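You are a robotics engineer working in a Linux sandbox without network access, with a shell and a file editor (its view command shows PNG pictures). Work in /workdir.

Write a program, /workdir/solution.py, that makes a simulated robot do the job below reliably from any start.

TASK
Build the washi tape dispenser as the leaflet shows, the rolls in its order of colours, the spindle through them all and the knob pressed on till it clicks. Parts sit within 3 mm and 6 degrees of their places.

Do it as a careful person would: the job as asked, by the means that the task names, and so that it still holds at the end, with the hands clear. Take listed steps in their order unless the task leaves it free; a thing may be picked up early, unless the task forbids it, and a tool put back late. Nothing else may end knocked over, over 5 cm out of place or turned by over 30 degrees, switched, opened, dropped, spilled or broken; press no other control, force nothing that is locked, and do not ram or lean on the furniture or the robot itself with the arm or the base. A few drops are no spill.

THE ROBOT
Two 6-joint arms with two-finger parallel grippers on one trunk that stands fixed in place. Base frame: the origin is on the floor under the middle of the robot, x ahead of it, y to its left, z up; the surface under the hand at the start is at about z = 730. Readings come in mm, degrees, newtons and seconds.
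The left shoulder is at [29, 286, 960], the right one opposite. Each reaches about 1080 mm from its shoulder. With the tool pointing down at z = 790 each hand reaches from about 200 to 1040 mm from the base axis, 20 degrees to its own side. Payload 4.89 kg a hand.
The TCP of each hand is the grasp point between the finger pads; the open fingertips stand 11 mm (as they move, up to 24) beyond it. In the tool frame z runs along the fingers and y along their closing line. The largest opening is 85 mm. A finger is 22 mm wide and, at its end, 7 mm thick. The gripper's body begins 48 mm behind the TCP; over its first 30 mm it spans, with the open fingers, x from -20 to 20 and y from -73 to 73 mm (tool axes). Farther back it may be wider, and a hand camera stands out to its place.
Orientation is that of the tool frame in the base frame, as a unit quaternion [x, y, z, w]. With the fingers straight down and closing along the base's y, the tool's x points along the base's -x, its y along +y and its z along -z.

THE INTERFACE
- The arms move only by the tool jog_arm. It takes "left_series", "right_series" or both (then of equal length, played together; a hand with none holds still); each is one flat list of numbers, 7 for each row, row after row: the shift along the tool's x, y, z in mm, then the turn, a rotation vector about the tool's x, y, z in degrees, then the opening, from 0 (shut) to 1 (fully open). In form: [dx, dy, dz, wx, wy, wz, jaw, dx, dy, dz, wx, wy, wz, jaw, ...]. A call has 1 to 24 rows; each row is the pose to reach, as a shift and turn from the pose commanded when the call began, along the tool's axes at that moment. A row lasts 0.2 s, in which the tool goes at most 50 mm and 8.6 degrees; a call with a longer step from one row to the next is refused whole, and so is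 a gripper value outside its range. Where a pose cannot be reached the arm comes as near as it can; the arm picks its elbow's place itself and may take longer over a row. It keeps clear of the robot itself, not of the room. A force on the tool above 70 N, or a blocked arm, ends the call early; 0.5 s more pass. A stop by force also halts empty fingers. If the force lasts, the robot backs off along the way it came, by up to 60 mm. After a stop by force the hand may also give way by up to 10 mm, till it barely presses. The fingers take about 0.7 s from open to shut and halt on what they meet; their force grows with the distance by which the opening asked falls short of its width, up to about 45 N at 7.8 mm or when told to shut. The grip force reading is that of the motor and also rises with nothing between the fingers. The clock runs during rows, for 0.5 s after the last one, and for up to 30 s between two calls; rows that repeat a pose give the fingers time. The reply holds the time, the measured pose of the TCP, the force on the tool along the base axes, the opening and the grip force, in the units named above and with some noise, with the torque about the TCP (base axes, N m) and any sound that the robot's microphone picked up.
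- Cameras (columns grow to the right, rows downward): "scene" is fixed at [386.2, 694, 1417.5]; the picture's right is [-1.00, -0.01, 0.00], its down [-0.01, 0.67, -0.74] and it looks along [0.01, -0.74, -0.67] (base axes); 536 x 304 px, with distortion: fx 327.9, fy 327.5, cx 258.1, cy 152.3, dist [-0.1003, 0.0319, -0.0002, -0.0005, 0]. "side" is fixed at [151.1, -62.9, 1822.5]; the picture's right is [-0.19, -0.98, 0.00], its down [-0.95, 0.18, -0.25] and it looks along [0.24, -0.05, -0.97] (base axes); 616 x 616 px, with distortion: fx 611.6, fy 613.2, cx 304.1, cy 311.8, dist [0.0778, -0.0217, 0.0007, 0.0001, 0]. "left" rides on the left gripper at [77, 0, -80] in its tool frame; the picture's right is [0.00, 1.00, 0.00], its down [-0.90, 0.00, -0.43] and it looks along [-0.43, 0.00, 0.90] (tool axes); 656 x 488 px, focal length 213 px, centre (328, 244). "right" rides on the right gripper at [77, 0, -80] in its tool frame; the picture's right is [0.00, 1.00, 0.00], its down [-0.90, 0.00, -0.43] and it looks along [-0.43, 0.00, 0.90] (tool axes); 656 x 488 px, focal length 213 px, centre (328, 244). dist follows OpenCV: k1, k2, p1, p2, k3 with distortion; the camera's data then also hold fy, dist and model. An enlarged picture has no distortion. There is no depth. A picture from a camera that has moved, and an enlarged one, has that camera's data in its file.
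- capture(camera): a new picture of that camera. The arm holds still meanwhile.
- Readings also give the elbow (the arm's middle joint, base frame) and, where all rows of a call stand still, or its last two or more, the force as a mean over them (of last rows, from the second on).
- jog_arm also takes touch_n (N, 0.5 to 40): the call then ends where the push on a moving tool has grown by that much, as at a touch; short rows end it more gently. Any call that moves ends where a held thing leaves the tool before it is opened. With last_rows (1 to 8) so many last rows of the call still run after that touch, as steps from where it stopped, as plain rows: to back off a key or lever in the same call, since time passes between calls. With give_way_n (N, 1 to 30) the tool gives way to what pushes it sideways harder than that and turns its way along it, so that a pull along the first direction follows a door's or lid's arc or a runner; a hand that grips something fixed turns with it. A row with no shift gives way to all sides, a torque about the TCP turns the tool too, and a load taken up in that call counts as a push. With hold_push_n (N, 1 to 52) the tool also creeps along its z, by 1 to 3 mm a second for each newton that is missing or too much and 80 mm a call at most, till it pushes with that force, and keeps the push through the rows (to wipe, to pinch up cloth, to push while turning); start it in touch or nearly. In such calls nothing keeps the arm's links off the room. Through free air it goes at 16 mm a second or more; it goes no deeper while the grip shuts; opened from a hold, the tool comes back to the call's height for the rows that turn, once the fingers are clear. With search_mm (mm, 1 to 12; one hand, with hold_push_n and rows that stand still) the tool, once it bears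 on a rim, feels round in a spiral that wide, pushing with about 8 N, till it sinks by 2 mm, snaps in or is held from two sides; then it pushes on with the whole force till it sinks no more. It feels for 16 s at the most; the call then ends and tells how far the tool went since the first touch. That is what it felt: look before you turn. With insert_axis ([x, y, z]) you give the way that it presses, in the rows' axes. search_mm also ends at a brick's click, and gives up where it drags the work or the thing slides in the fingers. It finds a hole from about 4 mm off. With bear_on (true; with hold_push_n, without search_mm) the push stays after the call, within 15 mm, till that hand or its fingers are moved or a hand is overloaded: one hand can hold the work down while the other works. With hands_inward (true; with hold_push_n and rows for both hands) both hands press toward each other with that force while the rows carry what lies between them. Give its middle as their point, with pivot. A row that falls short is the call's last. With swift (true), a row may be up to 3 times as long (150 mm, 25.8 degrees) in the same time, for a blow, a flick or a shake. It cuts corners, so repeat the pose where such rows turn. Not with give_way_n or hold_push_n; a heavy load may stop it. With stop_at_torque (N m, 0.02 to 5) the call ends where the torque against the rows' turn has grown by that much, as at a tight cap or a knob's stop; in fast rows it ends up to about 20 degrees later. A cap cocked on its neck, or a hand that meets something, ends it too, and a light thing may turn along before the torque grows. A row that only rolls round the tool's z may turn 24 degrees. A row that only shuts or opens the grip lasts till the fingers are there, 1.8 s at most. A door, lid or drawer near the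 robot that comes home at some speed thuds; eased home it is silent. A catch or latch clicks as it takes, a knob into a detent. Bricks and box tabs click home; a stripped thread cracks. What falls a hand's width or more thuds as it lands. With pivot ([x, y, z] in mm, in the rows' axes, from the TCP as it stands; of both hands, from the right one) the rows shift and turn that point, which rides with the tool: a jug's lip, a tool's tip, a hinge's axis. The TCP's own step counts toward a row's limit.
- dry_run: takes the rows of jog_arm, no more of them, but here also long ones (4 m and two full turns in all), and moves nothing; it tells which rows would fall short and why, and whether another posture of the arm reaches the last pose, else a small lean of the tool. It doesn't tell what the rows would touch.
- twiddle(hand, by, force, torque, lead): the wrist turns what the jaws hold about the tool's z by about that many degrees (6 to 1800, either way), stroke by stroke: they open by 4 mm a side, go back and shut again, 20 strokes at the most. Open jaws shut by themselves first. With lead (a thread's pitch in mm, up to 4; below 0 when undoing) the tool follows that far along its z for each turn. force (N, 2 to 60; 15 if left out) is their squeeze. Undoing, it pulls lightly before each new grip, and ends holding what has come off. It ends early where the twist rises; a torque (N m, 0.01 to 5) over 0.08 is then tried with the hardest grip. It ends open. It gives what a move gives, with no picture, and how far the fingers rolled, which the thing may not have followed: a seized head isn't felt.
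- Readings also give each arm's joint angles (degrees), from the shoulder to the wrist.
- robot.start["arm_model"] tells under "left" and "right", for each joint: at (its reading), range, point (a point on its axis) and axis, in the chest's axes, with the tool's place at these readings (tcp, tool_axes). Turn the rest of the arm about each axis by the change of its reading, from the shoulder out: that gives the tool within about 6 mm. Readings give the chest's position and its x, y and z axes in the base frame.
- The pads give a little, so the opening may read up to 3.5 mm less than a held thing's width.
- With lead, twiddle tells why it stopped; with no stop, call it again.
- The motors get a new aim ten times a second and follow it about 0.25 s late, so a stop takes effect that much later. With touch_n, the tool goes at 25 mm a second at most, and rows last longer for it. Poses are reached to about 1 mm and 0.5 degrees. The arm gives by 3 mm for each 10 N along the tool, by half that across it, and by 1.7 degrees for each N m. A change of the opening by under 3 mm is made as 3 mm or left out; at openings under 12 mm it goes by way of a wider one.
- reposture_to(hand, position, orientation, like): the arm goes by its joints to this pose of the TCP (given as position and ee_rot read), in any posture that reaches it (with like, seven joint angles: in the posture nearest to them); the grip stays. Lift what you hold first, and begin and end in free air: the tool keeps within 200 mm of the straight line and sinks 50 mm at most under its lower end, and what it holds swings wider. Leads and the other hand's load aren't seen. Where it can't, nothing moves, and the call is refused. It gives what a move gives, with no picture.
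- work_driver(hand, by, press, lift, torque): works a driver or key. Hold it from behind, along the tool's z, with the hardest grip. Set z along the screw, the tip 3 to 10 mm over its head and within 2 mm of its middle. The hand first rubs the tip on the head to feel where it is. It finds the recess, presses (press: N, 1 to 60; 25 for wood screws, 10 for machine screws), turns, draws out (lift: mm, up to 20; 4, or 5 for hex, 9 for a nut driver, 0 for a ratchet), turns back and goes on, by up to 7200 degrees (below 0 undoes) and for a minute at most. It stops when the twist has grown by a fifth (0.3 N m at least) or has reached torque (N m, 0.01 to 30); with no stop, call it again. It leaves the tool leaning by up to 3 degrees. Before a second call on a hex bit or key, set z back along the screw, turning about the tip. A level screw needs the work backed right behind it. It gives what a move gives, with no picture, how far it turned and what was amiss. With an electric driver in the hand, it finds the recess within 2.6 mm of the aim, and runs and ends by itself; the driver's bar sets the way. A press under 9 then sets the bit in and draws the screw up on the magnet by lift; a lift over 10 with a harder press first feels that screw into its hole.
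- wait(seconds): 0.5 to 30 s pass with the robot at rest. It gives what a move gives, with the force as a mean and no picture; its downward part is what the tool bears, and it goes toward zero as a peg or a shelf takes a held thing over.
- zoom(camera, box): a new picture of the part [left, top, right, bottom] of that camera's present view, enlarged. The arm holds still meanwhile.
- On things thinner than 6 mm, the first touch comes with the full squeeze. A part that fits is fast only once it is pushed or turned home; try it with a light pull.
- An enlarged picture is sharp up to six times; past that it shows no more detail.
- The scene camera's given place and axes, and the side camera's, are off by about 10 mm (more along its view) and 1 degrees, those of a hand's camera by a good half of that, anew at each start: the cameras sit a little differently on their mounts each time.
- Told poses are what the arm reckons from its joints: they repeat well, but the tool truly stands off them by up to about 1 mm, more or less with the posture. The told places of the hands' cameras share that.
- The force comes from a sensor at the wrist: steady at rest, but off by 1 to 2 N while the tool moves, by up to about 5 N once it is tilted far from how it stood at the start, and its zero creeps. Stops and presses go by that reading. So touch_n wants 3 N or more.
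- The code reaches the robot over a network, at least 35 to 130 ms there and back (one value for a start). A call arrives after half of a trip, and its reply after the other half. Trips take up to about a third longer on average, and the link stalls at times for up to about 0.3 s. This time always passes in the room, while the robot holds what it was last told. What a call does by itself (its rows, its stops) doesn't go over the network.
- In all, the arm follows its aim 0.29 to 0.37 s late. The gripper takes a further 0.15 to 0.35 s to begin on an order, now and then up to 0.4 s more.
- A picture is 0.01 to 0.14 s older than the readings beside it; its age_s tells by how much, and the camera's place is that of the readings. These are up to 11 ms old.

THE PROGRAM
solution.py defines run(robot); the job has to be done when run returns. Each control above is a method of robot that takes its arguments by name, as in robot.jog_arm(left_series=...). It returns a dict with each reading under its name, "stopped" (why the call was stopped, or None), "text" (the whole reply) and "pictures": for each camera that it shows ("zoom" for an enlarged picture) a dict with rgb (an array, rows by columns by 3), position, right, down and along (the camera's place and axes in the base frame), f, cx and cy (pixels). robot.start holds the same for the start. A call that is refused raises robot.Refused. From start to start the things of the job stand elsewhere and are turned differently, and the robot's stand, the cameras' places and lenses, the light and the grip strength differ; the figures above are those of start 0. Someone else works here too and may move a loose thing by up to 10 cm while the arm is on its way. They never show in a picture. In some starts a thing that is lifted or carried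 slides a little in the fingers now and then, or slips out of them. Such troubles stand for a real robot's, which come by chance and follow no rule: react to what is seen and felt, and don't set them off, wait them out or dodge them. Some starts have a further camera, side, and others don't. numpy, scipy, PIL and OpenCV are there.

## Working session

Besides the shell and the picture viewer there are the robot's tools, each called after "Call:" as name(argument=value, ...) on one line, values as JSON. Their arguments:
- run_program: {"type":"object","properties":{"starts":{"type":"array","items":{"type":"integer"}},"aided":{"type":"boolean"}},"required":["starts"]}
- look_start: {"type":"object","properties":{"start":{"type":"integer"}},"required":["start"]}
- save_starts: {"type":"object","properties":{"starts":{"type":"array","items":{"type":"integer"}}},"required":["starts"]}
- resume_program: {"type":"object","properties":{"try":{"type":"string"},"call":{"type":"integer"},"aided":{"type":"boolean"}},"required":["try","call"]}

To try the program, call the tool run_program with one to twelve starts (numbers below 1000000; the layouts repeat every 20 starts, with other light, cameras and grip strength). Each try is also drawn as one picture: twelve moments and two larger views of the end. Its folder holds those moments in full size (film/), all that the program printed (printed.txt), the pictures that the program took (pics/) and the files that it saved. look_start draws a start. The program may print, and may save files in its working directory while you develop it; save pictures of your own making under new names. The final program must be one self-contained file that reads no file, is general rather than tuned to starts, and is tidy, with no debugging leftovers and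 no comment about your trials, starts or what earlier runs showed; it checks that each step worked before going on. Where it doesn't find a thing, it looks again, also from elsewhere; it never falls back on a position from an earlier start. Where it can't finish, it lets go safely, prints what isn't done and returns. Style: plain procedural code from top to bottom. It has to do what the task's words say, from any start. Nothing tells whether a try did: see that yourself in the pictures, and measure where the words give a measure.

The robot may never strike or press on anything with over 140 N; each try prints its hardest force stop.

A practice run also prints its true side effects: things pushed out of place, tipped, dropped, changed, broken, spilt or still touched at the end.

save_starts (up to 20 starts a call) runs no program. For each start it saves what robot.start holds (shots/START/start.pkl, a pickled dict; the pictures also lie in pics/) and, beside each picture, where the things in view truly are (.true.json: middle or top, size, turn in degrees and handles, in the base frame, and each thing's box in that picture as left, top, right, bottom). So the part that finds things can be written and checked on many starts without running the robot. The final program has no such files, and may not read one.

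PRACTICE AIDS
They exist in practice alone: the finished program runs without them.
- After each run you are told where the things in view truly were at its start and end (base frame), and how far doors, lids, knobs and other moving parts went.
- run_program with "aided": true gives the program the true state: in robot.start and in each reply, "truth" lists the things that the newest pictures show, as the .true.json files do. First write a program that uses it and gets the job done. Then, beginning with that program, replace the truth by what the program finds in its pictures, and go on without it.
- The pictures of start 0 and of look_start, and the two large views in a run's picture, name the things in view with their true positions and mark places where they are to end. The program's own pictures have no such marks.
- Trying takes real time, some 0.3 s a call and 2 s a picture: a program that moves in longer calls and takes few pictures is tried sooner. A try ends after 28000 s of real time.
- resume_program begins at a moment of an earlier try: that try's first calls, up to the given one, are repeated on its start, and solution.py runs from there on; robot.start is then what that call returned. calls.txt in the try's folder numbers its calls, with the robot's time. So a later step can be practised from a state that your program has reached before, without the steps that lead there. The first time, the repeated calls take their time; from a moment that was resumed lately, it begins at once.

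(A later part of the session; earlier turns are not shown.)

```bash
cd /workdir; sed -n 131,400p alltruth.txt | grep -v -e tin -e reel | cut -c1-110
```

```text
   wooden spindle [845.0, 34.0, 756.0] [34.0, 34.0, 186.0] -82.0 90 [739.0, 773.0]
   yellow washi roll [573.0, -361.0, 743.0] [43.0, 43.0, 15.0] -46.0 16 [728.0, 758.0]
===== 8 ['scene', 'right', 'left', 'side'] [656.4, -12.9, 979.7] [489.9, -525.2, 1017.4] [-0.1, -0.0, 960.1]
   blue washi roll [383.0, -359.0, 745.0] [43.0, 43.0, 15.0] -114.0 0 [738.0, 753.0]
   dispenser leaflet [717.0, -182.0, 863.0] [420.0, 193.0, 265.0] -97.0 0 [730.0, 995.0]
   gold front bar [455.0, 215.0, 744.0] [175.0, 16.0, 12.0] 164.0 0 [738.0, 750.0]
   green washi roll [462.0, -372.0, 745.0] [43.0, 43.0, 15.0] -179.0 0 [738.0, 753.0]
   orange washi roll [476.0, -546.0, 745.0] [43.0, 43.0, 15.0] -131.0 0 [738.0, 753.0]
   pink washi roll [300.0, -306.0, 745.0] [43.0, 43.0, 15.0] 98.0 0 [738.0, 753.0]
   purple washi roll [211.0, -425.0, 742.0] [43.0, 43.0, 15.0] 18.0 13 [729.0, 756.0]
   red end knob [334.0, 147.0, 746.0] [34.0, 34.0, 16.0] 91.0 0 [738.0, 754.0]
   teal washi roll [388.0, -512.0, 745.0] [43.0, 43.0, 15.0] -146.0 0 [738.0, 753.0]
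   white cheek [290.0, 50.0, 766.0] [8.0, 88.0, 57.0] 0.0 0 [738.0, 795.0]
   white cheek [370.0, 50.0, 766.0] [8.0, 88.0, 57.0] 0.0 0 [738.0, 795.0]
   wooden back rail [505.0, 75.0, 751.0] [175.0, 16.0, 12.0] -90.0 0 [745.0, 757.0]
   wooden spindle [495.0, -166.0, 756.0] [34.0, 34.0, 186.0] -88.0 90 [739.0, 773.0]
   yellow washi roll [314.0, -568.0, 745.0] [43.0, 43.0, 15.0] -80.0 0 [738.0, 753.0]
===== 9 ['scene', 'right', 'left', 'side'] [534.9, 167.9, 1063.3] [656.0, -260.2, 1069.6] [-0.1, -0.1, 959.9]
   blue washi roll [430.0, -258.0, 745.0] [43.0, 43.0, 15.0] 68.0 0 [738.0, 753.0]
   dispenser base [365.0, -20.0, 752.0] [196.0, 100.0, 28.0] -90.0 0 [738.0, 766.0]
   dispenser leaflet [678.0, -34.0, 863.0] [420.0, 193.0, 265.0] -93.0 0 [730.0, 995.0]
   gold front bar [287.0, 302.0, 744.0] [175.0, 16.0, 12.0] 175.0 0 [738.0, 750.0]
   green project board [385.0, -20.0, 738.0] [800.0, 320.0, 17.0] -90.0 0 [730.0, 747.0]
   green washi roll [300.0, -381.0, 745.0] [43.0, 43.0, 15.0] 161.0 0 [738.0, 753.0]
   orange washi roll [456.0, -181.0, 745.0] [43.0, 43.0, 15.0] -78.0 0 [738.0, 753.0]
   pink washi roll [340.0, -266.0, 745.0] [43.0, 43.0, 15.0] -122.0 0 [738.0, 753.0]
   purple washi roll [397.0, -368.0, 745.0] [43.0, 43.0, 15.0] 113.0 0 [738.0, 753.0]
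   red end knob [274.0, 110.0, 746.0] [34.0, 34.0, 16.0] -124.0 0 [738.0, 754.0]
   teal washi roll [241.0, -142.0, 745.0] [43.0, 43.0, 15.0] -60.0 0 [738.0, 753.0]
   white cheek [290.0, 200.0, 766.0] [8.0, 88.0, 57.0] 0.0 0 [738.0, 795.0]
   white cheek [370.0, 200.0, 766.0] [8.0, 88.0, 57.0] 0.0 0 [738.0, 795.0]
   wooden back rail [505.0, 225.0, 751.0] [175.0, 16.0, 12.0] -90.0 0 [745.0, 757.0]
   wooden spindle [495.0, -16.0, 756.0] [34.0, 34.0, 186.0] -84.0 90 [739.0, 773.0]
   yellow washi roll [231.0, -249.0, 745.0] [43.0, 43.0, 15.0] 94.0 0 [738.0, 753.0]
===== 10 ['scene', 'right', 'left', 'side'] [611.8, 401.5, 1053.9] [541.9, -146.1, 1010.7] [0.0, -0.1, 960.2]
   blue washi roll [459.0, -157.0, 745.0] [43.0, 43.0, 15.0] -94.0 0 [738.0, 753.0]
   dispenser leaflet [700.0, 54.0, 863.0] [420.0, 193.0, 265.0] -83.0 0 [730.0, 995.0]
   gold front bar [455.0, 275.0, 751.0] [175.0, 16.0, 12.0] -90.0 0 [745.0, 757.0]
   green washi roll [370.0, -320.0, 745.0] [43.0, 43.0, 15.0] -17.0 0 [738.0, 753.0]
   orange washi roll [509.0, -311.0, 745.0] [43.0, 43.0, 15.0] 81.0 0 [738.0, 753.0]
   pink washi roll [219.0, -230.0, 744.0] [43.0, 43.0, 15.0] 98.0 18 [729.0, 759.0]
   purple washi roll [366.0, -240.0, 745.0] [43.0, 43.0, 15.0] 77.0 0 [738.0, 753.0]
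   red end knob [450.0, 414.0, 746.0] [34.0, 34.0, 16.0] 18.0 0 [738.0, 754.0]
   teal washi roll [522.0, -113.0, 745.0] [43.0, 43.0, 15.0] -24.0 0 [738.0, 753.0]
   white cheek [290.0, 250.0, 766.0] [8.0, 88.0, 57.0] 0.0 0 [738.0, 795.0]
   white cheek [370.0, 250.0, 766.0] [8.0, 88.0, 57.0] 0.0 0 [738.0, 795.0]
   wooden back rail [334.0, 417.0, 744.0] [175.0, 16.0, 12.0] 63.0 0 [738.0, 750.0]
   wooden spindle [495.0, 34.0, 756.0] [34.0, 34.0, 186.0] -85.0 90 [739.0, 773.0]
   yellow washi roll [239.0, -360.0, 745.0] [43.0, 43.0, 15.0] 58.0 0 [738.0, 753.0]
===== 11 ['scene', 'right', 'left', 'side'] [633.9, 92.1, 1000.3] [541.0, -421.5, 1080.6] [0.1, 0.2, 959.9]
   blue washi roll [624.0, -395.0, 745.0] [43.0, 43.0, 15.0] -70.0 0 [738.0, 753.0]
   dispenser base [465.0, -70.0, 752.0] [196.0, 100.0, 28.0] -90.0 0 [738.0, 766.0]
   dispenser leaflet [805.0, -117.0, 863.0] [420.0, 193.0, 265.0] -100.0 0 [730.0, 995.0]
   gold front bar [319.0, 111.0, 743.0] [175.0, 16.0, 12.0] -68.0 11 [730.0, 756.0]
   green project board [485.0, -70.0, 738.0] [800.0, 320.0, 17.0] -90.0 0 [730.0, 747.0]
   green washi roll [320.0, -395.0, 744.0] [43.0, 43.0, 15.0] 159.0 20 [728.0, 761.0]
   orange washi roll [350.0, -483.0, 742.0] [43.0, 43.0, 15.0] 27.0 14 [728.0, 757.0]
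   pink washi roll [530.0, -286.0, 745.0] [43.0, 43.0, 15.0] 51.0 0 [738.0, 753.0]
   purple washi roll [314.0, -131.0, 743.0] [43.0, 43.0, 15.0] -25.0 15 [728.0, 758.0]
   red end knob [507.0, 171.0, 746.0] [34.0, 34.0, 16.0] 9.0 0 [738.0, 754.0]
   teal washi roll [500.0, -469.0, 745.0] [43.0, 43.0, 15.0] 57.0 0 [738.0, 753.0]
   white cheek [390.0, 150.0, 766.0] [8.0, 88.0, 57.0] 0.0 0 [738.0, 795.0]
   white cheek [470.0, 150.0, 766.0] [8.0, 88.0, 57.0] 0.0 0 [738.0, 795.0]
   wooden back rail [530.0, 309.0, 744.0] [175.0, 16.0, 12.0] -36.0 0 [738.0, 750.0]
   wooden spindle [595.0, -66.0, 756.0] [34.0, 34.0, 186.0] -82.0 90 [739.0, 773.0]
   yellow washi roll [345.0, -221.0, 745.0] [43.0, 43.0, 15.0] 119.0 0 [738.0, 753.0]
===== 12 ['scene', 'right', 'left', 'side'] [558.8, 39.7, 1037.1] [639.3, -444.5, 1084.0] [0.0, -0.0, 960.1]
   blue washi roll [618.0, -391.0, 745.0] [43.0, 43.0, 15.0] 134.0 0 [738.0, 753.0]
   dispenser base [465.0, -170.0, 752.0] [196.0, 100.0, 28.0] -90.0 0 [738.0, 766.0]
   dispenser leaflet [771.0, -163.0, 863.0] [420.0, 193.0, 265.0] -91.0 0 [730.0, 995.0]
   gold front bar [342.0, 202.0, 744.0] [175.0, 16.0, 12.0] -87.0 0 [738.0, 750.0]
   green project board [485.0, -170.0, 738.0] [800.0, 320.0, 17.0] -90.0 0 [730.0, 747.0]
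   green washi roll [368.0, -574.0, 744.0] [43.0, 43.0, 15.0] -177.0 20 [730.0, 759.0]
   orange washi roll [373.0, -123.0, 745.0] [43.0, 43.0, 15.0] -117.0 0 [738.0, 753.0]
   pink washi roll [488.0, -316.0, 745.0] [43.0, 43.0, 15.0] -38.0 0 [738.0, 753.0]
   purple washi roll [335.0, -282.0, 745.0] [43.0, 43.0, 15.0] 119.0 0 [738.0, 753.0]
   red end knob [395.0, 160.0, 746.0] [34.0, 34.0, 16.0] 29.0 0 [738.0, 754.0]
   teal washi roll [384.0, -447.0, 745.0] [43.0, 43.0, 15.0] 30.0 0 [738.0, 753.0]
   white cheek [390.0, 50.0, 766.0] [8.0, 88.0, 57.0] 0.0 0 [738.0, 795.0]
   white cheek [470.0, 50.0, 766.0] [8.0, 88.0, 57.0] 0.0 0 [738.0, 795.0]
   wooden back rail [494.0, 239.0, 743.0] [175.0, 16.0, 12.0] 108.0 5 [730.0, 757.0]
   wooden spindle [595.0, -166.0, 756.0] [34.0, 34.0, 186.0] -84.0 90 [739.0, 773.0]
   yellow washi roll [315.0, -364.0, 743.0] [43.0, 43.0, 15.0] -26.0 16 [728.0, 758.0]
===== 13 ['scene', 'right', 'left', 'side'] [694.4, 212.8, 1005.5] [585.5, -279.6, 1055.2] [-0.1, -0.1, 959.9]
   blue washi roll [722.0, -426.0, 745.0] [43.0, 43.0, 15.0] -1.0 0 [738.0, 753.0]
   dispenser base [715.0, -70.0, 752.0] [196.0, 100.0, 28.0] -90.0 0 [738.0, 766.0]
   gold front bar [805.0, 175.0, 751.0] [175.0, 16.0, 12.0] -90.0 0 [745.0, 757.0]
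   green project board [735.0, -70.0, 738.0] [800.0, 320.0, 17.0] -90.0 0 [730.0, 747.0]
   green washi roll [812.0, -453.0, 745.0] [43.0, 43.0, 15.0] -151.0 0 [738.0, 753.0]
   orange washi roll [733.0, -358.0, 745.0] [43.0, 43.0, 15.0] 115.0 0 [738.0, 753.0]
   pink washi roll [813.0, -360.0, 745.0] [43.0, 43.0, 15.0] 78.0 0 [738.0, 753.0]
   purple washi roll [874.0, -374.0, 745.0] [43.0, 43.0, 15.0] -93.0 0 [738.0, 753.0]
   red end knob [635.0, 342.0, 743.0] [34.0, 34.0, 16.0] 175.0 17 [730.0, 756.0]
   teal washi roll [657.0, -244.0, 745.0] [43.0, 43.0, 15.0] 63.0 0 [738.0, 753.0]
   white cheek [640.0, 150.0, 766.0] [8.0, 88.0, 57.0] 0.0 0 [738.0, 795.0]
   white cheek [720.0, 150.0, 766.0] [8.0, 88.0, 57.0] 0.0 0 [738.0, 795.0]
   wooden back rail [873.0, 243.0, 750.0] [175.0, 16.0, 12.0] 63.0 14 [732.0, 767.0]
   wooden spindle [845.0, -66.0, 756.0] [34.0, 34.0, 186.0] -84.0 90 [739.0, 773.0]
   yellow washi roll [623.0, -128.0, 745.0] [43.0, 43.0, 15.0] 155.0 0 [738.0, 753.0]
===== 14 ['scene', 'right', 'left', 'side'] [554.4, 82.5, 1061.5] [522.8, -385.8, 1052.9] [0.2, 0.0, 959.9]
   blue washi roll [314.0, -281.0, 743.0] [43.0, 43.0, 15.0] 179.0 15 [730.0, 756.0]
   dispenser base [465.0, -70.0, 752.0] [196.0, 100.0, 28.0] -90.0 0 [738.0, 766.0]
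   gold front bar [555.0, 175.0, 751.0] [175.0, 16.0, 12.0] -90.0 0 [745.0, 757.0]
   green project board [485.0, -70.0, 738.0] [800.0, 320.0, 17.0] -90.0 0 [730.0, 747.0]
   green washi roll [609.0, -312.0, 745.0] [43.0, 43.0, 15.0] -95.0 0 [738.0, 753.0]
   orange washi roll [383.0, -450.0, 745.0] [43.0, 43.0, 15.0] 162.0 0 [738.0, 753.0]
   pink washi roll [459.0, -477.0, 744.0] [43.0, 43.0, 15.0] 45.0 17 [727.0, 760.0]
   purple washi roll [483.0, -234.0, 745.0] [43.0, 43.0, 15.0] -150.0 0 [738.0, 753.0]
   red end knob [374.0, 279.0, 746.0] [34.0, 34.0, 16.0] 69.0 0 [738.0, 754.0]
   teal washi roll [574.0, -452.0, 745.0] [43.0, 43.0, 15.0] 100.0 0 [738.0, 753.0]
   white cheek [390.0, 150.0, 766.0] [8.0, 88.0, 57.0] 0.0 0 [738.0, 795.0]
   white cheek [470.0, 150.0, 766.0] [8.0, 88.0, 57.0] 0.0 0 [738.0, 795.0]
   wooden back rail [617.0, 279.0, 748.0] [175.0, 16.0, 12.0] 73.0 4 [736.0, 760.0]
   wooden spindle [595.0, -66.0, 756.0] [34.0, 34.0, 186.0] -86.0 90 [739.0, 773.0]
   yellow washi roll [374.0, -186.0, 745.0] [43.0, 43.0, 15.0] -13.0 0 [738.0, 753.0]
===== 15 ['scene', 'right', 'left', 'side'] [610.1, 129.3, 983.0] [520.0, -323.1, 1033.7] [-0.2, 0.3, 960.1]
   blue washi roll [306.0, -369.0, 745.0] [43.0, 43.0, 15.0] -176.0 0 [738.0, 753.0]
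   dispenser leaflet [691.0, -120.0, 863.0] [420.0, 193.0, 265.0] -91.0 0 [730.0, 995.0]
   gold front bar [455.0, 125.0, 751.0] [175.0, 16.0, 12.0] -90.0 0 [745.0, 757.0]
   green washi roll [476.0, -390.0, 745.0] [43.0, 43.0, 15.0] 104.0 0 [738.0, 753.0]
   orange washi roll [468.0, -269.0, 745.0] [43.0, 43.0, 15.0] 138.0 0 [738.0, 753.0]
   pink washi roll [391.0, -459.0, 745.0] [43.0, 43.0, 15.0] 179.0 0 [738.0, 753.0]
   purple washi roll [441.0, -526.0, 744.0] [43.0, 43.0, 15.0] -56.0 18 [727.0, 760.0]
   red end knob [450.0, 279.0, 746.0] [34.0, 34.0, 16.0] 100.0 0 [738.0, 754.0]
   teal washi roll [253.0, -197.0, 745.0] [43.0, 43.0, 15.0] 29.0 0 [738.0, 753.0]
   white cheek [290.0, 100.0, 766.0] [8.0, 88.0, 57.0] 0.0 0 [738.0, 795.0]
   white cheek [370.0, 100.0, 766.0] [8.0, 88.0, 57.0] 0.0 0 [738.0, 795.0]
   wooden back rail [505.0, 125.0, 751.0] [175.0, 16.0, 12.0] -90.0 0 [745.0, 757.0]
   wooden spindle [495.0, -116.0, 756.0] [34.0, 34.0, 186.0] -85.0 90 [739.0, 773.0]
   yellow washi roll [261.0, -470.0, 745.0] [43.0, 43.0, 15.0] 144.0 0 [738.0, 753.0]
===== 16 ['scene', 'right', 'left', 'side'] [543.2, 135.6, 1051.6] [572.1, -429.1, 1063.9] [0.2, -0.1, 960.1]
   blue washi roll [351.0, -353.0, 745.0] [43.0, 43.0, 15.0] 77.0 0 [738.0, 753.0]
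   dispenser leaflet [764.0, -181.0, 863.0] [420.0, 193.0, 265.0] -85.0 0 [730.0, 995.0]
   gold front bar [505.0, 75.0, 751.0] [175.0, 16.0, 12.0] -90.0 0 [745.0, 757.0]
   green washi roll [539.0, -313.0, 745.0] [43.0, 43.0, 15.0] 8.0 0 [738.0, 753.0]
   orange washi roll [472.0, -330.0, 745.0] [43.0, 43.0, 15.0] 111.0 0 [738.0, 753.0]
   pink washi roll [589.0, -457.0, 745.0] [43.0, 43.0, 15.0] 171.0 0 [738.0, 753.0]
   purple washi roll [284.0, -445.0, 745.0] [43.0, 43.0, 15.0] -18.0 0 [738.0, 753.0]
   red end knob [438.0, 158.0, 746.0] [34.0, 34.0, 16.0] -115.0 0 [738.0, 754.0]
   teal washi roll [290.0, -118.0, 745.0] [43.0, 43.0, 15.0] 27.0 0 [738.0, 753.0]
   white cheek [340.0, 50.0, 766.0] [8.0, 88.0, 57.0] 0.0 0 [738.0, 795.0]
   white cheek [420.0, 50.0, 766.0] [8.0, 88.0, 57.0] 0.0 0 [738.0, 795.0]
   wooden back rail [614.0, 142.0, 738.0] [175.0, 16.0, 12.0] 88.0 90 [730.0, 746.0]
   wooden spindle [545.0, -166.0, 756.0] [34.0, 34.0, 186.0] -86.0 90 [739.0, 773.0]
   yellow washi roll [547.0, -569.0, 745.0] [43.0, 43.0, 15.0] -35.0 0 [738.0, 753.0]
===== 17 ['scene', 'right', 'left', 'side'] [574.2, 235.2, 1046.9] [567.9, -211.7, 1033.9] [0.1, 0.1, 960.0]
   blue washi roll [511.0, -230.0, 745.0] [43.0, 43.0, 15.0] -7.0 0 [738.0, 753.0]
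   dispenser base [415.0, -70.0, 752.0] [196.0, 100.0, 28.0] -90.0 0 [738.0, 766.0]
   dispenser leaflet [763.0, -109.0, 863.0] [420.0, 193.0, 265.0] -105.0 0 [730.0, 995.0]
   gold front bar [517.0, 231.0, 751.0] [175.0, 16.0, 12.0] 82.0 0 [745.0, 757.0]
   green project board [435.0, -70.0, 738.0] [800.0, 320.0, 17.0] -90.0 0 [730.0, 747.0]
   green washi roll [495.0, -434.0, 745.0] [43.0, 43.0, 15.0] 130.0 0 [738.0, 753.0]
   orange washi roll [389.0, -286.0, 745.0] [43.0, 43.0, 15.0] 148.0 0 [738.0, 753.0]
   pink washi roll [277.0, -308.0, 745.0] [43.0, 43.0, 15.0] 160.0 0 [738.0, 753.0]
   purple washi roll [322.0, -153.0, 745.0] [43.0, 43.0, 15.0] 126.0 0 [738.0, 753.0]
   red end knob [370.0, 314.0, 746.0] [34.0, 34.0, 16.0] -25.0 0 [738.0, 754.0]
   teal washi roll [272.0, 15.0, 745.0] [43.0, 43.0, 15.0] -49.0 22 [727.0, 763.0]
   white cheek [340.0, 150.0, 766.0] [8.0, 88.0, 57.0] 0.0 0 [738.0, 795.0]
   white cheek [420.0, 150.0, 766.0] [8.0, 88.0, 57.0] 0.0 0 [738.0, 795.0]
   wooden back rail [568.0, 192.0, 749.0] [175.0, 16.0, 12.0] 95.0 3 [738.0, 760.0]
   wooden spindle [545.0, -66.0, 756.0] [34.0, 34.0, 186.0] -86.0 90 [739.0, 773.0]
   yellow washi roll [408.0, -477.0, 744.0] [43.0, 43.0, 15.0] 158.0 17 [728.0, 759.0]
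===== 18 ['scene', 'right', 'left', 'side'] [549.6, 110.2, 1013.1] [547.4, -269.8, 1052.1] [0.1, 0.2, 960.1]
   blue washi roll [459.0, -526.0, 744.0] [43.0, 43.0, 15.0] -164.0 19 [728.0, 760.0]
   dispenser base [465.0, -120.0, 752.0] [196.0, 100.0, 28.0] -90.0 0 [738.0, 766.0]
   dispenser leaflet [810.0, -135.0, 863.0] [420.0, 193.0, 265.0] -91.0 0 [730.0, 995.0]
   gold front bar [523.0, 256.0, 744.0] [175.0, 16.0, 12.0] -88.0 0 [738.0, 750.0]
   green project board [485.0, -120.0, 738.0] [800.0, 320.0, 17.0] -90.0 0 [730.0, 747.0]
   green washi roll [318.0, -392.0, 744.0] [43.0, 43.0, 15.0] -128.0 18 [727.0, 760.0]
   orange washi roll [326.0, -13.0, 745.0] [43.0, 43.0, 15.0] 19.0 0 [738.0, 753.0]
   pink washi roll [541.0, -274.0, 745.0] [43.0, 43.0, 15.0] 142.0 0 [738.0, 753.0]
   purple washi roll [432.0, -337.0, 745.0] [43.0, 43.0, 15.0] -156.0 0 [738.0, 753.0]
   red end knob [571.0, 95.0, 746.0] [34.0, 34.0, 16.0] -35.0 0 [738.0, 754.0]
   teal washi roll [627.0, -306.0, 745.0] [43.0, 43.0, 15.0] 55.0 0 [738.0, 753.0]
   white cheek [390.0, 100.0, 766.0] [8.0, 88.0, 57.0] 0.0 0 [738.0, 795.0]
   white cheek [470.0, 100.0, 766.0] [8.0, 88.0, 57.0] 0.0 0 [738.0, 795.0]
   wooden back rail [638.0, 163.0, 746.0] [175.0, 16.0, 12.0] -12.0 23 [730.0, 762.0]
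   wooden spindle [595.0, -116.0, 756.0] [34.0, 34.0, 186.0] -88.0 90 [739.0, 773.0]
   yellow washi roll [529.0, -493.0, 745.0] [43.0, 43.0, 15.0] 23.0 0 [738.0, 753.0]
===== 19 ['scene', 'right', 'left', 'side'] [632.2, 280.3, 1010.2] [636.4, -224.4, 986.3] [0.1, -0.1, 959.9]
   blue washi roll [512.0, -213.0, 742.0] [43.0, 43.0, 15.0] 151.0 14 [728.0, 757.0]
   dispenser base [665.0, -20.0, 752.0] [196.0, 100.0, 28.0] -90.0 0 [738.0, 766.0]
   gold front bar [760.0, 235.0, 751.0] [175.0, 16.0, 12.0] -80.0 0 [745.0, 757.0]
   green project board [685.0, -20.0, 738.0] [800.0, 320.0, 17.0] -90.0 0 [730.0, 747.0]
   green washi roll [832.0, -200.0, 745.0] [43.0, 43.0, 15.0] -28.0 0 [738.0, 753.0]
   orange washi roll [821.0, -352.0, 745.0] [43.0, 43.0, 15.0] -155.0 0 [738.0, 753.0]
   pink washi roll [560.0, -416.0, 745.0] [43.0, 43.0, 15.0] -61.0 0 [738.0, 753.0]
   purple washi roll [546.0, 4.0, 745.0] [43.0, 43.0, 15.0] -122.0 0 [738.0, 753.0]
   red end knob [580.0, 376.0, 746.0] [34.0, 34.0, 16.0] -118.0 0 [738.0, 754.0]
   teal washi roll [662.0, -285.0, 745.0] [43.0, 43.0, 15.0] 42.0 0 [738.0, 753.0]
   white cheek [590.0, 200.0, 766.0] [8.0, 88.0, 57.0] 0.0 0 [738.0, 795.0]
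   white cheek [670.0, 200.0, 766.0] [8.0, 88.0, 57.0] 0.0 0 [738.0, 795.0]
   wooden back rail [805.0, 225.0, 751.0] [175.0, 16.0, 12.0] -90.0 0 [745.0, 757.0]
   wooden spindle [795.0, -16.0, 756.0] [34.0, 34.0, 186.0] -87.0 90 [739.0, 773.0]
   yellow washi roll [561.0, -130.0, 745.0] [43.0, 43.0, 15.0] 16.0 0 [738.0, 753.0]
```

View /tmp/m0.png

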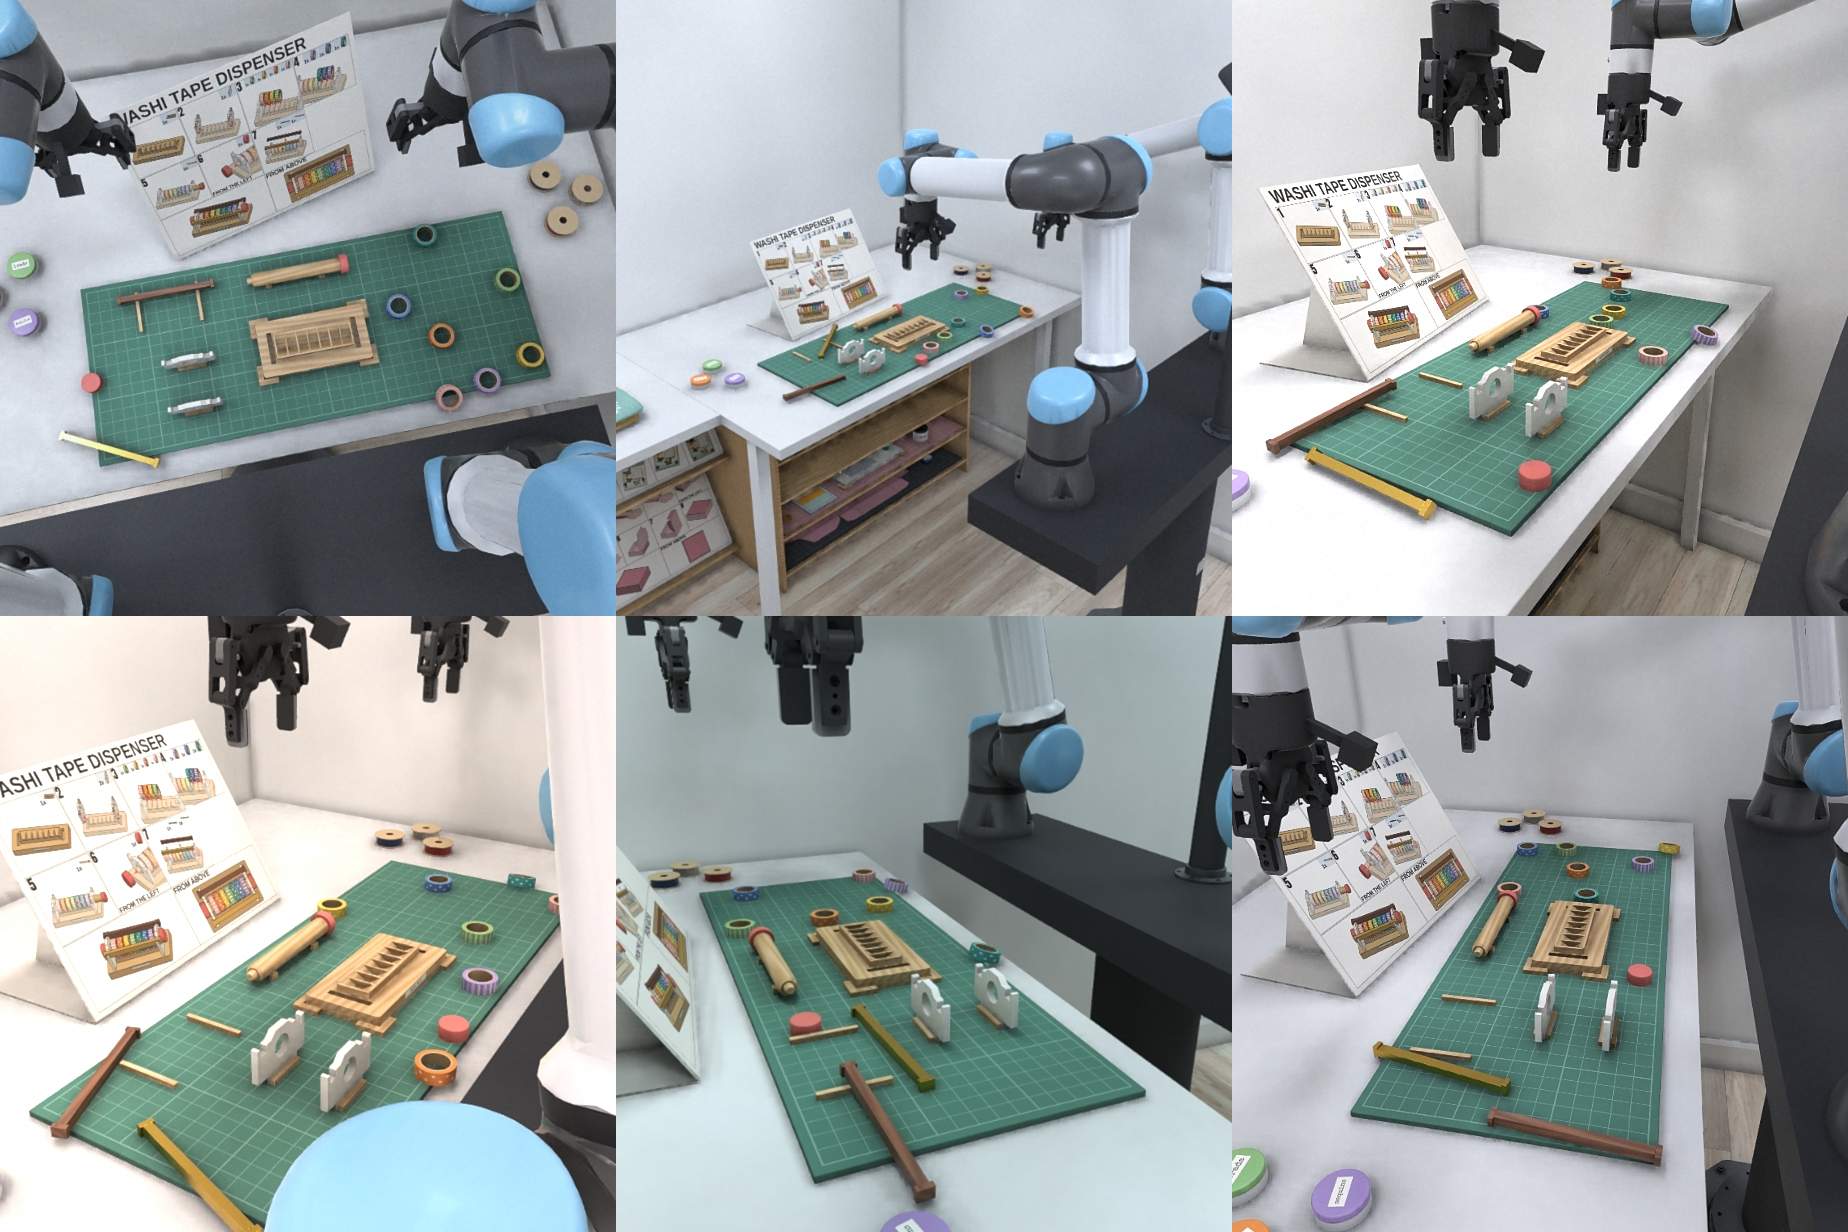

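```bash
mkdir -p /workdir/dev; cd /workdir; cat > dev/explore_lib.py <<'EOF'
import numpy as np, cv2, pickle
from scipy.spatial.transform import Rotation as Rot
S = {}
def down(yaw=0.0, pitch=0.0, roll=0.0):
    return (Rot.from_euler('z', yaw, degrees=True) * Rot.from_euler('y', pitch, degrees=True) * Rot.from_euler('x', roll, degrees=True)).as_matrix() @ np.diag([-1., 1., -1.])
def pose(h):
    r = S['last']
    return np.array(r[h + '_position'], float), Rot.from_quat(r[h + '_ee_rot']).as_matrix()
def go(robot, h, p, R=None, jaw=None, step=40., turn=8., **kw):
    p0, R0 = pose(h)
    if R is None: R = R0
    if jaw is not None: S[h] = jaw
    jaw = S.get(h, 1.0)
    p = np.array(p, float)
    w = Rot.from_matrix(R0.T @ R).as_rotvec(degrees=True)
    d = R0.T @ (p - p0)
    n = max(1, int(np.ceil(max(np.linalg.norm(d) / step, np.linalg.norm(w) / turn))))
    m = min(n, 24)
    rows = []
    for i in range(1, m + 1):
        rows += list(d * i / n) + list(w * i / n) + [jaw]
    r = robot.jog_arm(**{h + '_series': [float(v) for v in rows]}, **kw)
    S['last'] = r
    if n > m and not r['stopped']:
        return go(robot, h, p, R, jaw, step, turn, **kw)
    print('go', h, np.round(p, 1), '->', r[h + '_position'], r[h + '_wrist_force'], r[h + '_width'], r['stopped'], r['time'], r[h + '_joint angles'], list(r.get('pictures', {})))
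    return r
def shot(robot, name, cam, box=None):
    r = robot.capture(camera=cam) if box is None else robot.zoom(camera=cam, box=[int(v) for v in box])
    S['last'] = r
    p = r['pictures'][cam if box is None else 'zoom']
    cv2.imwrite(name + '.png', p['rgb'][:, :, ::-1])
    pickle.dump(p, open(name + '.pkl', 'wb'))
    print(name, {k: (v if k != 'rgb' else v.shape) for k, v in p.items()}, r['time'])
    return p
def cam_pose(target, dist, R):
    along = R @ np.array([-0.43, 0, 0.903])
    c = np.array(target, float) - dist * along
    return c - R @ np.array([77., 0, -80.])
EOF
cat dev/explore_lib.py > solution.py; cat >> solution.py <<'EOF'
def run(robot):
    S['last'] = robot.start
    go(robot, 'left', [500, 400, 1031], down())
    R = down(15, -25)
    go(robot, 'right', [480, -200, 1080], down())
    r = go(robot, 'right', [560, -120, 1020], R)
    print(r['text'])
    p = shot(robot, 'x_leaf', 'right')
    for i, (u, v) in enumerate([(u, v) for v in (60, 150, 240) for u in (130, 260, 390)]):
        shot(robot, 'x_leaf%d' % i, 'right', [u, v, u + 140, v + 104])
    shot(robot, 'x_sideleaf', 'side', [98, 10, 376, 288])
    go(robot, 'right', [380, -120, 900], down())
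    shot(robot, 'x_base', 'right')
    shot(robot, 'x_basez', 'right', [188, 80, 468, 290])
    go(robot, 'right', [500, -120, 880], down())
    shot(robot, 'x_spin', 'right')
    shot(robot, 'x_spinz', 'right', [188, 80, 468, 290])
    go(robot, 'right', [400, -350, 950], down())
    go(robot, 'left', [370, 100, 880], down())
    shot(robot, 'x_cheek', 'left')
    shot(robot, 'x_cheekz', 'left', [228, 80, 428, 290])
    go(robot, 'left', [505, 125, 840], down())
    shot(robot, 'x_rail', 'left')
    shot(robot, 'x_railz', 'left', [188, 80, 468, 290])
EOF
```

```text
(no output)
```

Call:
run_program(starts=[0])

```text
start 0: the program crashed; ended at 5 s after 4 calls; force stops 0; side effects: none; picture: runs/002_start0/film.png
truly, at the start (base frame, mm): white cheek middle [370.0, 100.0, 766.0], turned 0.0 degrees; white cheek middle [290.0, 100.0, 766.0], turned 0.0 degrees; pink washi roll middle [222.0, -333.0, 745.0], turned 62.0 degrees; orange washi roll middle [330.0, -347.0, 745.0], turned -132.0 degrees; yellow washi roll middle [267.0, -491.0, 745.0], turned 124.0 degrees; green washi roll middle [408.0, -489.0, 745.0], turned 144.0 degrees; teal washi roll middle [522.0, -363.0, 745.0], turned -1.0 degrees; blue washi roll middle [398.0, -284.0, 745.0], turned 2.0 degrees; purple washi roll middle [238.0, -405.0, 745.0], turned 24.0 degrees; wooden spindle middle [495.0, -116.0, 756.0], turned -81.0 degrees; gold front bar middle [250.0, 258.0, 744.0], turned -117.0 degrees; wooden back rail middle [505.0, 125.0, 751.0], turned -90.0 degrees; red end knob middle [368.0, 275.0, 746.0], turned 122.0 degrees; dispenser leaflet middle [714.0, -77.0, 863.0], turned -75.0 degrees; shut green tin middle [607.0, 375.0, 740.0], turned -85.0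 degrees; shut purple tin middle [500.0, 380.0, 740.0], turned -78.0 degrees
truly, at the end (base frame, mm): white cheek middle [370.0, 100.0, 766.0], turned 0.0 degrees; white cheek middle [290.0, 100.0, 766.0], turned 0.0 degrees; pink washi roll middle [222.0, -333.0, 745.0], turned 62.0 degrees; orange washi roll middle [330.0, -347.0, 745.0], turned -132.0 degrees; yellow washi roll middle [267.0, -491.0, 745.0], turned 124.0 degrees; green washi roll middle [408.0, -489.0, 745.0], turned 144.0 degrees; teal washi roll middle [522.0, -363.0, 745.0], turned -1.0 degrees; blue washi roll middle [398.0, -284.0, 745.0], turned 2.0 degrees; purple washi roll middle [238.0, -405.0, 745.0], turned 24.0 degrees; wooden spindle middle [495.0, -116.0, 756.0], turned -81.0 degrees; gold front bar middle [250.0, 258.0, 744.0], turned -117.0 degrees; wooden back rail middle [505.0, 125.0, 751.0], turned -90.0 degrees; red end knob middle [368.0, 275.0, 746.0], turned 122.0 degrees; dispenser leaflet middle [714.0, -77.0, 863.0], turned -75.0 degrees; shut purple tin middle [500.0, 380.0, 740.0], turned -78.0 degrees; shut orange tin middle [558.0, 442.0, 740.0], turned -110.0 degrees
go left [ 500.  400. 1031.] -> [499.4, 399.5, 1031.3] [-0.5, 0.4, -0.4] 85.1 None 2.1 [-15.2, -7.9, 0.0, 113.8, 106.0, 89.8, -15.1] []
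go right [ 480. -200. 1080.] -> [479.5, -200.2, 1080.3] [-0.3, -0.8, 0.2] 85.1 None 3.5 [11.3, -4.4, 0.0, 103.4, 99.0, 90.2, 11.3] []
go right [ 560. -120. 1020.] -> [560.0, -119.7, 1020.0] [0.0, -0.1, 0.4] 85.1 None 5.0 [18.3, 4.3, 0.0, 114.2, 143.3, 91.3, 3.0] []
time: 5.0
left_position: [500.3, 399.7, 1031.1]
left_ee_rot: [-0.001, 1.0, 0.0, 0.0]
left_wrist_force: [0.8, 0.4, 0.3]
left_torque: [-0.06, 0.13, 0.0]
left_width: 85.1
left_finger_force: 0.1
left_joint angles: [-15.1, -7.7, 0.0, 113.7, 106.0, 90.0, -15.0]
left_elbow: [7.0, 398.1, 1381.0]
right_position: [560.0, -119.7, 1020.0]
right_ee_rot: [-0.128, 0.968, 0.029, 0.214]
right_wrist_force: [0.0, -0.1, 0.4]
right_torque: [-0.03, 0.07, -0.01]
right_width: 85.1
right_finger_force: 0.0
right_joint angles: [18.3, 4.3, 0.0, 114.2, 143.3, 91.3, 3.0]
right_elbow: [88.2, -403.0, 1384.0]
right joints allow a turn about the tool's z of: [170.0, -170.0]
chest position: [-0.1, -0.1, 959.9]
chest axes: [[1.0, 0.0, 0.0], [0.0, 1.0, 0.0], [0.0, 0.0, 1.0]]
Traceback (most recent call last):
  File "solution.py", line 47, in run
    p = shot(robot, 'x_leaf', 'right')
  File "solution.py", line 34, in shot
    print(name, {k: (v if k != 'rgb' else v.shape) for k, v in p.items()}, r['time'])
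                                                                           ~^^^^^^^^
KeyError: 'time'
```

```bash
cd /workdir; sed -i "s/    S\['last'\] = r\n    p = r//" dev/explore_lib.py; python3 - <<'EOF'
import re
for f in ['dev/explore_lib.py','solution.py']:
    s=open(f).read()
    s=s.replace("    S['last'] = r\n    p = r['pictures']","    p = r['pictures']").replace("p.items()}, r['time'])","p.items()}, list(r))")
    open(f,'w').write(s)
EOF
ls runs/002_start0 runs/002_start0/*; cat runs/002_start0/calls.txt
```

```text
runs/002_start0/calls.txt
runs/002_start0/film.png
runs/002_start0/printed.txt
runs/002_start0/solution.py
runs/002_start0/x_leaf.pkl
runs/002_start0/x_leaf.png

runs/002_start0:
calls.txt
film
film.png
pics
printed.txt
solution.py
x_leaf.pkl
x_leaf.png

runs/002_start0/film:
00_0s.png
01_0s.png
02_0s.png
03_5s.png
04_5s.png
05_5s.png
06_5s.png
07_5s.png
08_5s.png
09_5s.png
10_5s.png
11_5s.png

runs/002_start0/pics:
000_left.json
000_left.png
000_right.json
000_right.png
000_scene.json
000_scene.png
000_side.json
000_side.png
004_right.json
004_right.png
1 2.1 s jog_arm
2 3.5 s jog_arm
3 5.0 s jog_arm
4 5.1 s capture
```

Call:
run_program(starts=[0])

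```text
start 0: the program ran to its end; ended at 16 s after 27 calls; force stops 0; side effects: none; picture: runs/003_start0/film.png
truly, at the start (base frame, mm): white cheek middle [370.0, 100.0, 766.0], turned 0.0 degrees; white cheek middle [290.0, 100.0, 766.0], turned 0.0 degrees; pink washi roll middle [222.0, -333.0, 745.0], turned 62.0 degrees; orange washi roll middle [330.0, -347.0, 745.0], turned -132.0 degrees; yellow washi roll middle [267.0, -491.0, 745.0], turned 124.0 degrees; green washi roll middle [408.0, -489.0, 745.0], turned 144.0 degrees; teal washi roll middle [522.0, -363.0, 745.0], turned -1.0 degrees; blue washi roll middle [398.0, -284.0, 745.0], turned 2.0 degrees; purple washi roll middle [238.0, -405.0, 745.0], turned 24.0 degrees; wooden spindle middle [495.0, -116.0, 756.0], turned -81.0 degrees; gold front bar middle [250.0, 258.0, 744.0], turned -117.0 degrees; wooden back rail middle [505.0, 125.0, 751.0], turned -90.0 degrees; red end knob middle [368.0, 275.0, 746.0], turned 122.0 degrees; dispenser leaflet middle [714.0, -77.0, 863.0], turned -75.0 degrees; shut green tin middle [607.0, 375.0, 740.0], turned -85.0 degrees; shut purple tin middle [500.0, 380.0, 740.0], turned -78.0 degrees
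truly, at the end (base frame, mm): white cheek middle [370.0, 100.0, 766.0], turned 0.0 degrees; white cheek middle [290.0, 100.0, 766.0], turned 0.0 degrees; pink washi roll middle [222.0, -333.0, 745.0], turned 62.0 degrees; orange washi roll middle [330.0, -347.0, 745.0], turned -132.0 degrees; yellow washi roll middle [267.0, -491.0, 745.0], turned 124.0 degrees; green washi roll middle [408.0, -489.0, 745.0], turned 144.0 degrees; teal washi roll middle [522.0, -363.0, 745.0], turned -1.0 degrees; blue washi roll middle [398.0, -284.0, 745.0], turned 2.0 degrees; purple washi roll middle [238.0, -405.0, 745.0], turned 24.0 degrees; wooden spindle middle [495.0, -116.0, 756.0], turned -81.0 degrees; gold front bar middle [250.0, 258.0, 744.0], turned -117.0 degrees; wooden back rail middle [505.0, 125.0, 751.0], turned -90.0 degrees; red end knob middle [368.0, 275.0, 746.0], turned 122.0 degrees; shut purple tin middle [500.0, 380.0, 740.0], turned -78.0 degrees; dispenser leaflet middle [714.0, -77.0, 863.0], turned -75.0 degrees; shut green tin middle [607.0, 375.0, 740.0], turned -85.0 degrees
f, cx and cy of its own', 'pictures']
go right [ 500. -120.  880.] -> [501.2, -119.9, 879.2] [-0.8, 0.2, -0.3] 85.1 None 9.4 [19.7, 15.6, 0.0, 113.6, 128.8, 90.1, 19.6] []
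x_spin {'position': array([ 424.1, -119.5,  958.6]), 'right': array([-0.0027,  1.    , -0.0038]), 'down': array([0.9047, 0.004 , 0.4261]), 'along': array([ 0.4261, -0.0022, -0.9046]), 'f': 212.9, 'cx': 328.0, 'cy': 244.0, 'age_s': 0.044, 'rgb': (488, 656, 3)} ['stopped', 'text', 'taken', 'pictures']
x_spinz {'position': array([ 423.9, -119.6,  958.7]), 'right': array([-0.0027,  1.    , -0.0036]), 'down': array([0.9043, 0.004 , 0.427 ]), 'along': array([ 0.427 , -0.0021, -0.9043]), 'f': 494.8, 'cx': 328.0, 'cy': 381.1, 'age_s': 0.024, 'rgb': (488, 656, 3)} ['stopped', 'text', '2.32 times; it has an f, cx and cy of its own', 'pictures']
go right [ 400. -350.  950.] -> [398.1, -350.0, 948.7] [0.1, 0.5, -0.1] 85.1 None 11.6 [-11.5, -18.5, 0.0, 134.6, 116.2, 89.5, -11.2] []
go left [370. 100. 880.] -> [369.0, 100.8, 880.3] [0.5, 0.1, -0.4] 85.1 None 14.2 [28.4, 4.3, 0.0, 127.6, 131.8, 90.1, 28.5] []
x_cheek {'position': array([292.5, 100.5, 959. ]), 'right': array([-0.0017,  1.    ,  0.0019]), 'down': array([9.026e-01, 8.000e-04, 4.305e-01]), 'along': array([ 0.4305,  0.0025, -0.9026]), 'f': 212.9, 'cx': 328.0, 'cy': 244.0, 'age_s': 0.02, 'rgb': (488, 656, 3)} ['stopped', 'text', 'taken', 'pictures']
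x_cheekz {'position': array([292.6, 100.6, 959. ]), 'right': array([-0.0018,  1.    ,  0.0014]), 'down': array([0.9027, 0.001 , 0.4305]), 'along': array([ 0.4304,  0.002 , -0.9027]), 'f': 494.8, 'cx': 328.0, 'cy': 381.1, 'age_s': 0.033, 'rgb': (488, 656, 3)} ['stopped', 'text', '2.32 times; it has an f, cx and cy of its own', 'pictures']
go left [505. 125. 840.] -> [505.5, 124.0, 840.6] [-0.2, 0.5, -0.4] 85.1 None 15.8 [19.1, 19.5, 0.0, 115.7, 135.1, 90.0, 18.6] []
x_rail {'position': array([428.9, 124.3, 919.1]), 'right': array([7.4e-03, 1.0e+00, 8.0e-04]), 'down': array([ 0.9029, -0.007 ,  0.4297]), 'along': array([ 0.4297, -0.0025, -0.9029]), 'f': 212.9, 'cx': 328.0, 'cy': 244.0, 'age_s': 0.041, 'rgb': (488, 656, 3)} ['stopped', 'text', 'taken', 'pictures']
x_railz {'position': array([428.6, 124.4, 919.1]), 'right': array([7.4e-03, 1.0e+00, 9.0e-04]), 'down': array([ 0.9025, -0.007 ,  0.4304]), 'along': array([ 0.4304, -0.0024, -0.9026]), 'f': 494.8, 'cx': 328.0, 'cy': 381.1, 'age_s': 0.022, 'rgb': (488, 656, 3)} ['stopped', 'text', '2.32 times; it has an f, cx and cy of its own', 'pictures']
```

View /workdir/runs/003_start0/x_sideleaf.png

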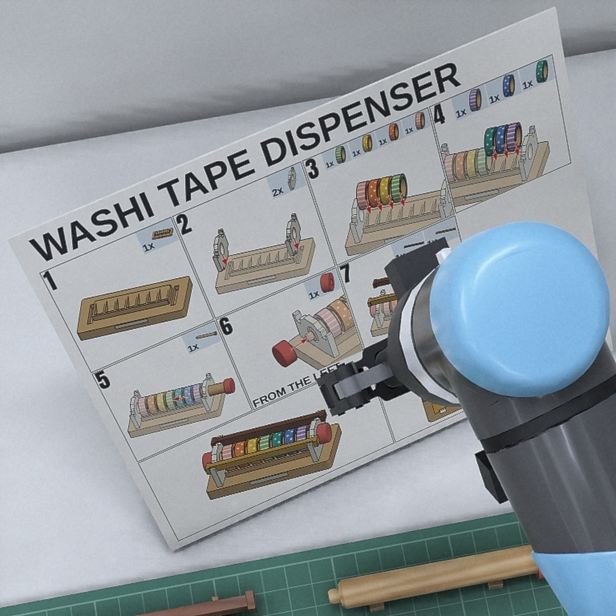

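```bash
cd /workdir/runs/003_start0; python3 -c "
from PIL import Image
W=Image.new('RGB',(656*3,488*3))
for i in range(9):
    W.paste(Image.open(f'x_leaf{i}.png'),((i%3)*656,(i//3)*488))
W.rotate(180).save('/tmp/leaf.png')
"
```

```text
(no output)
```

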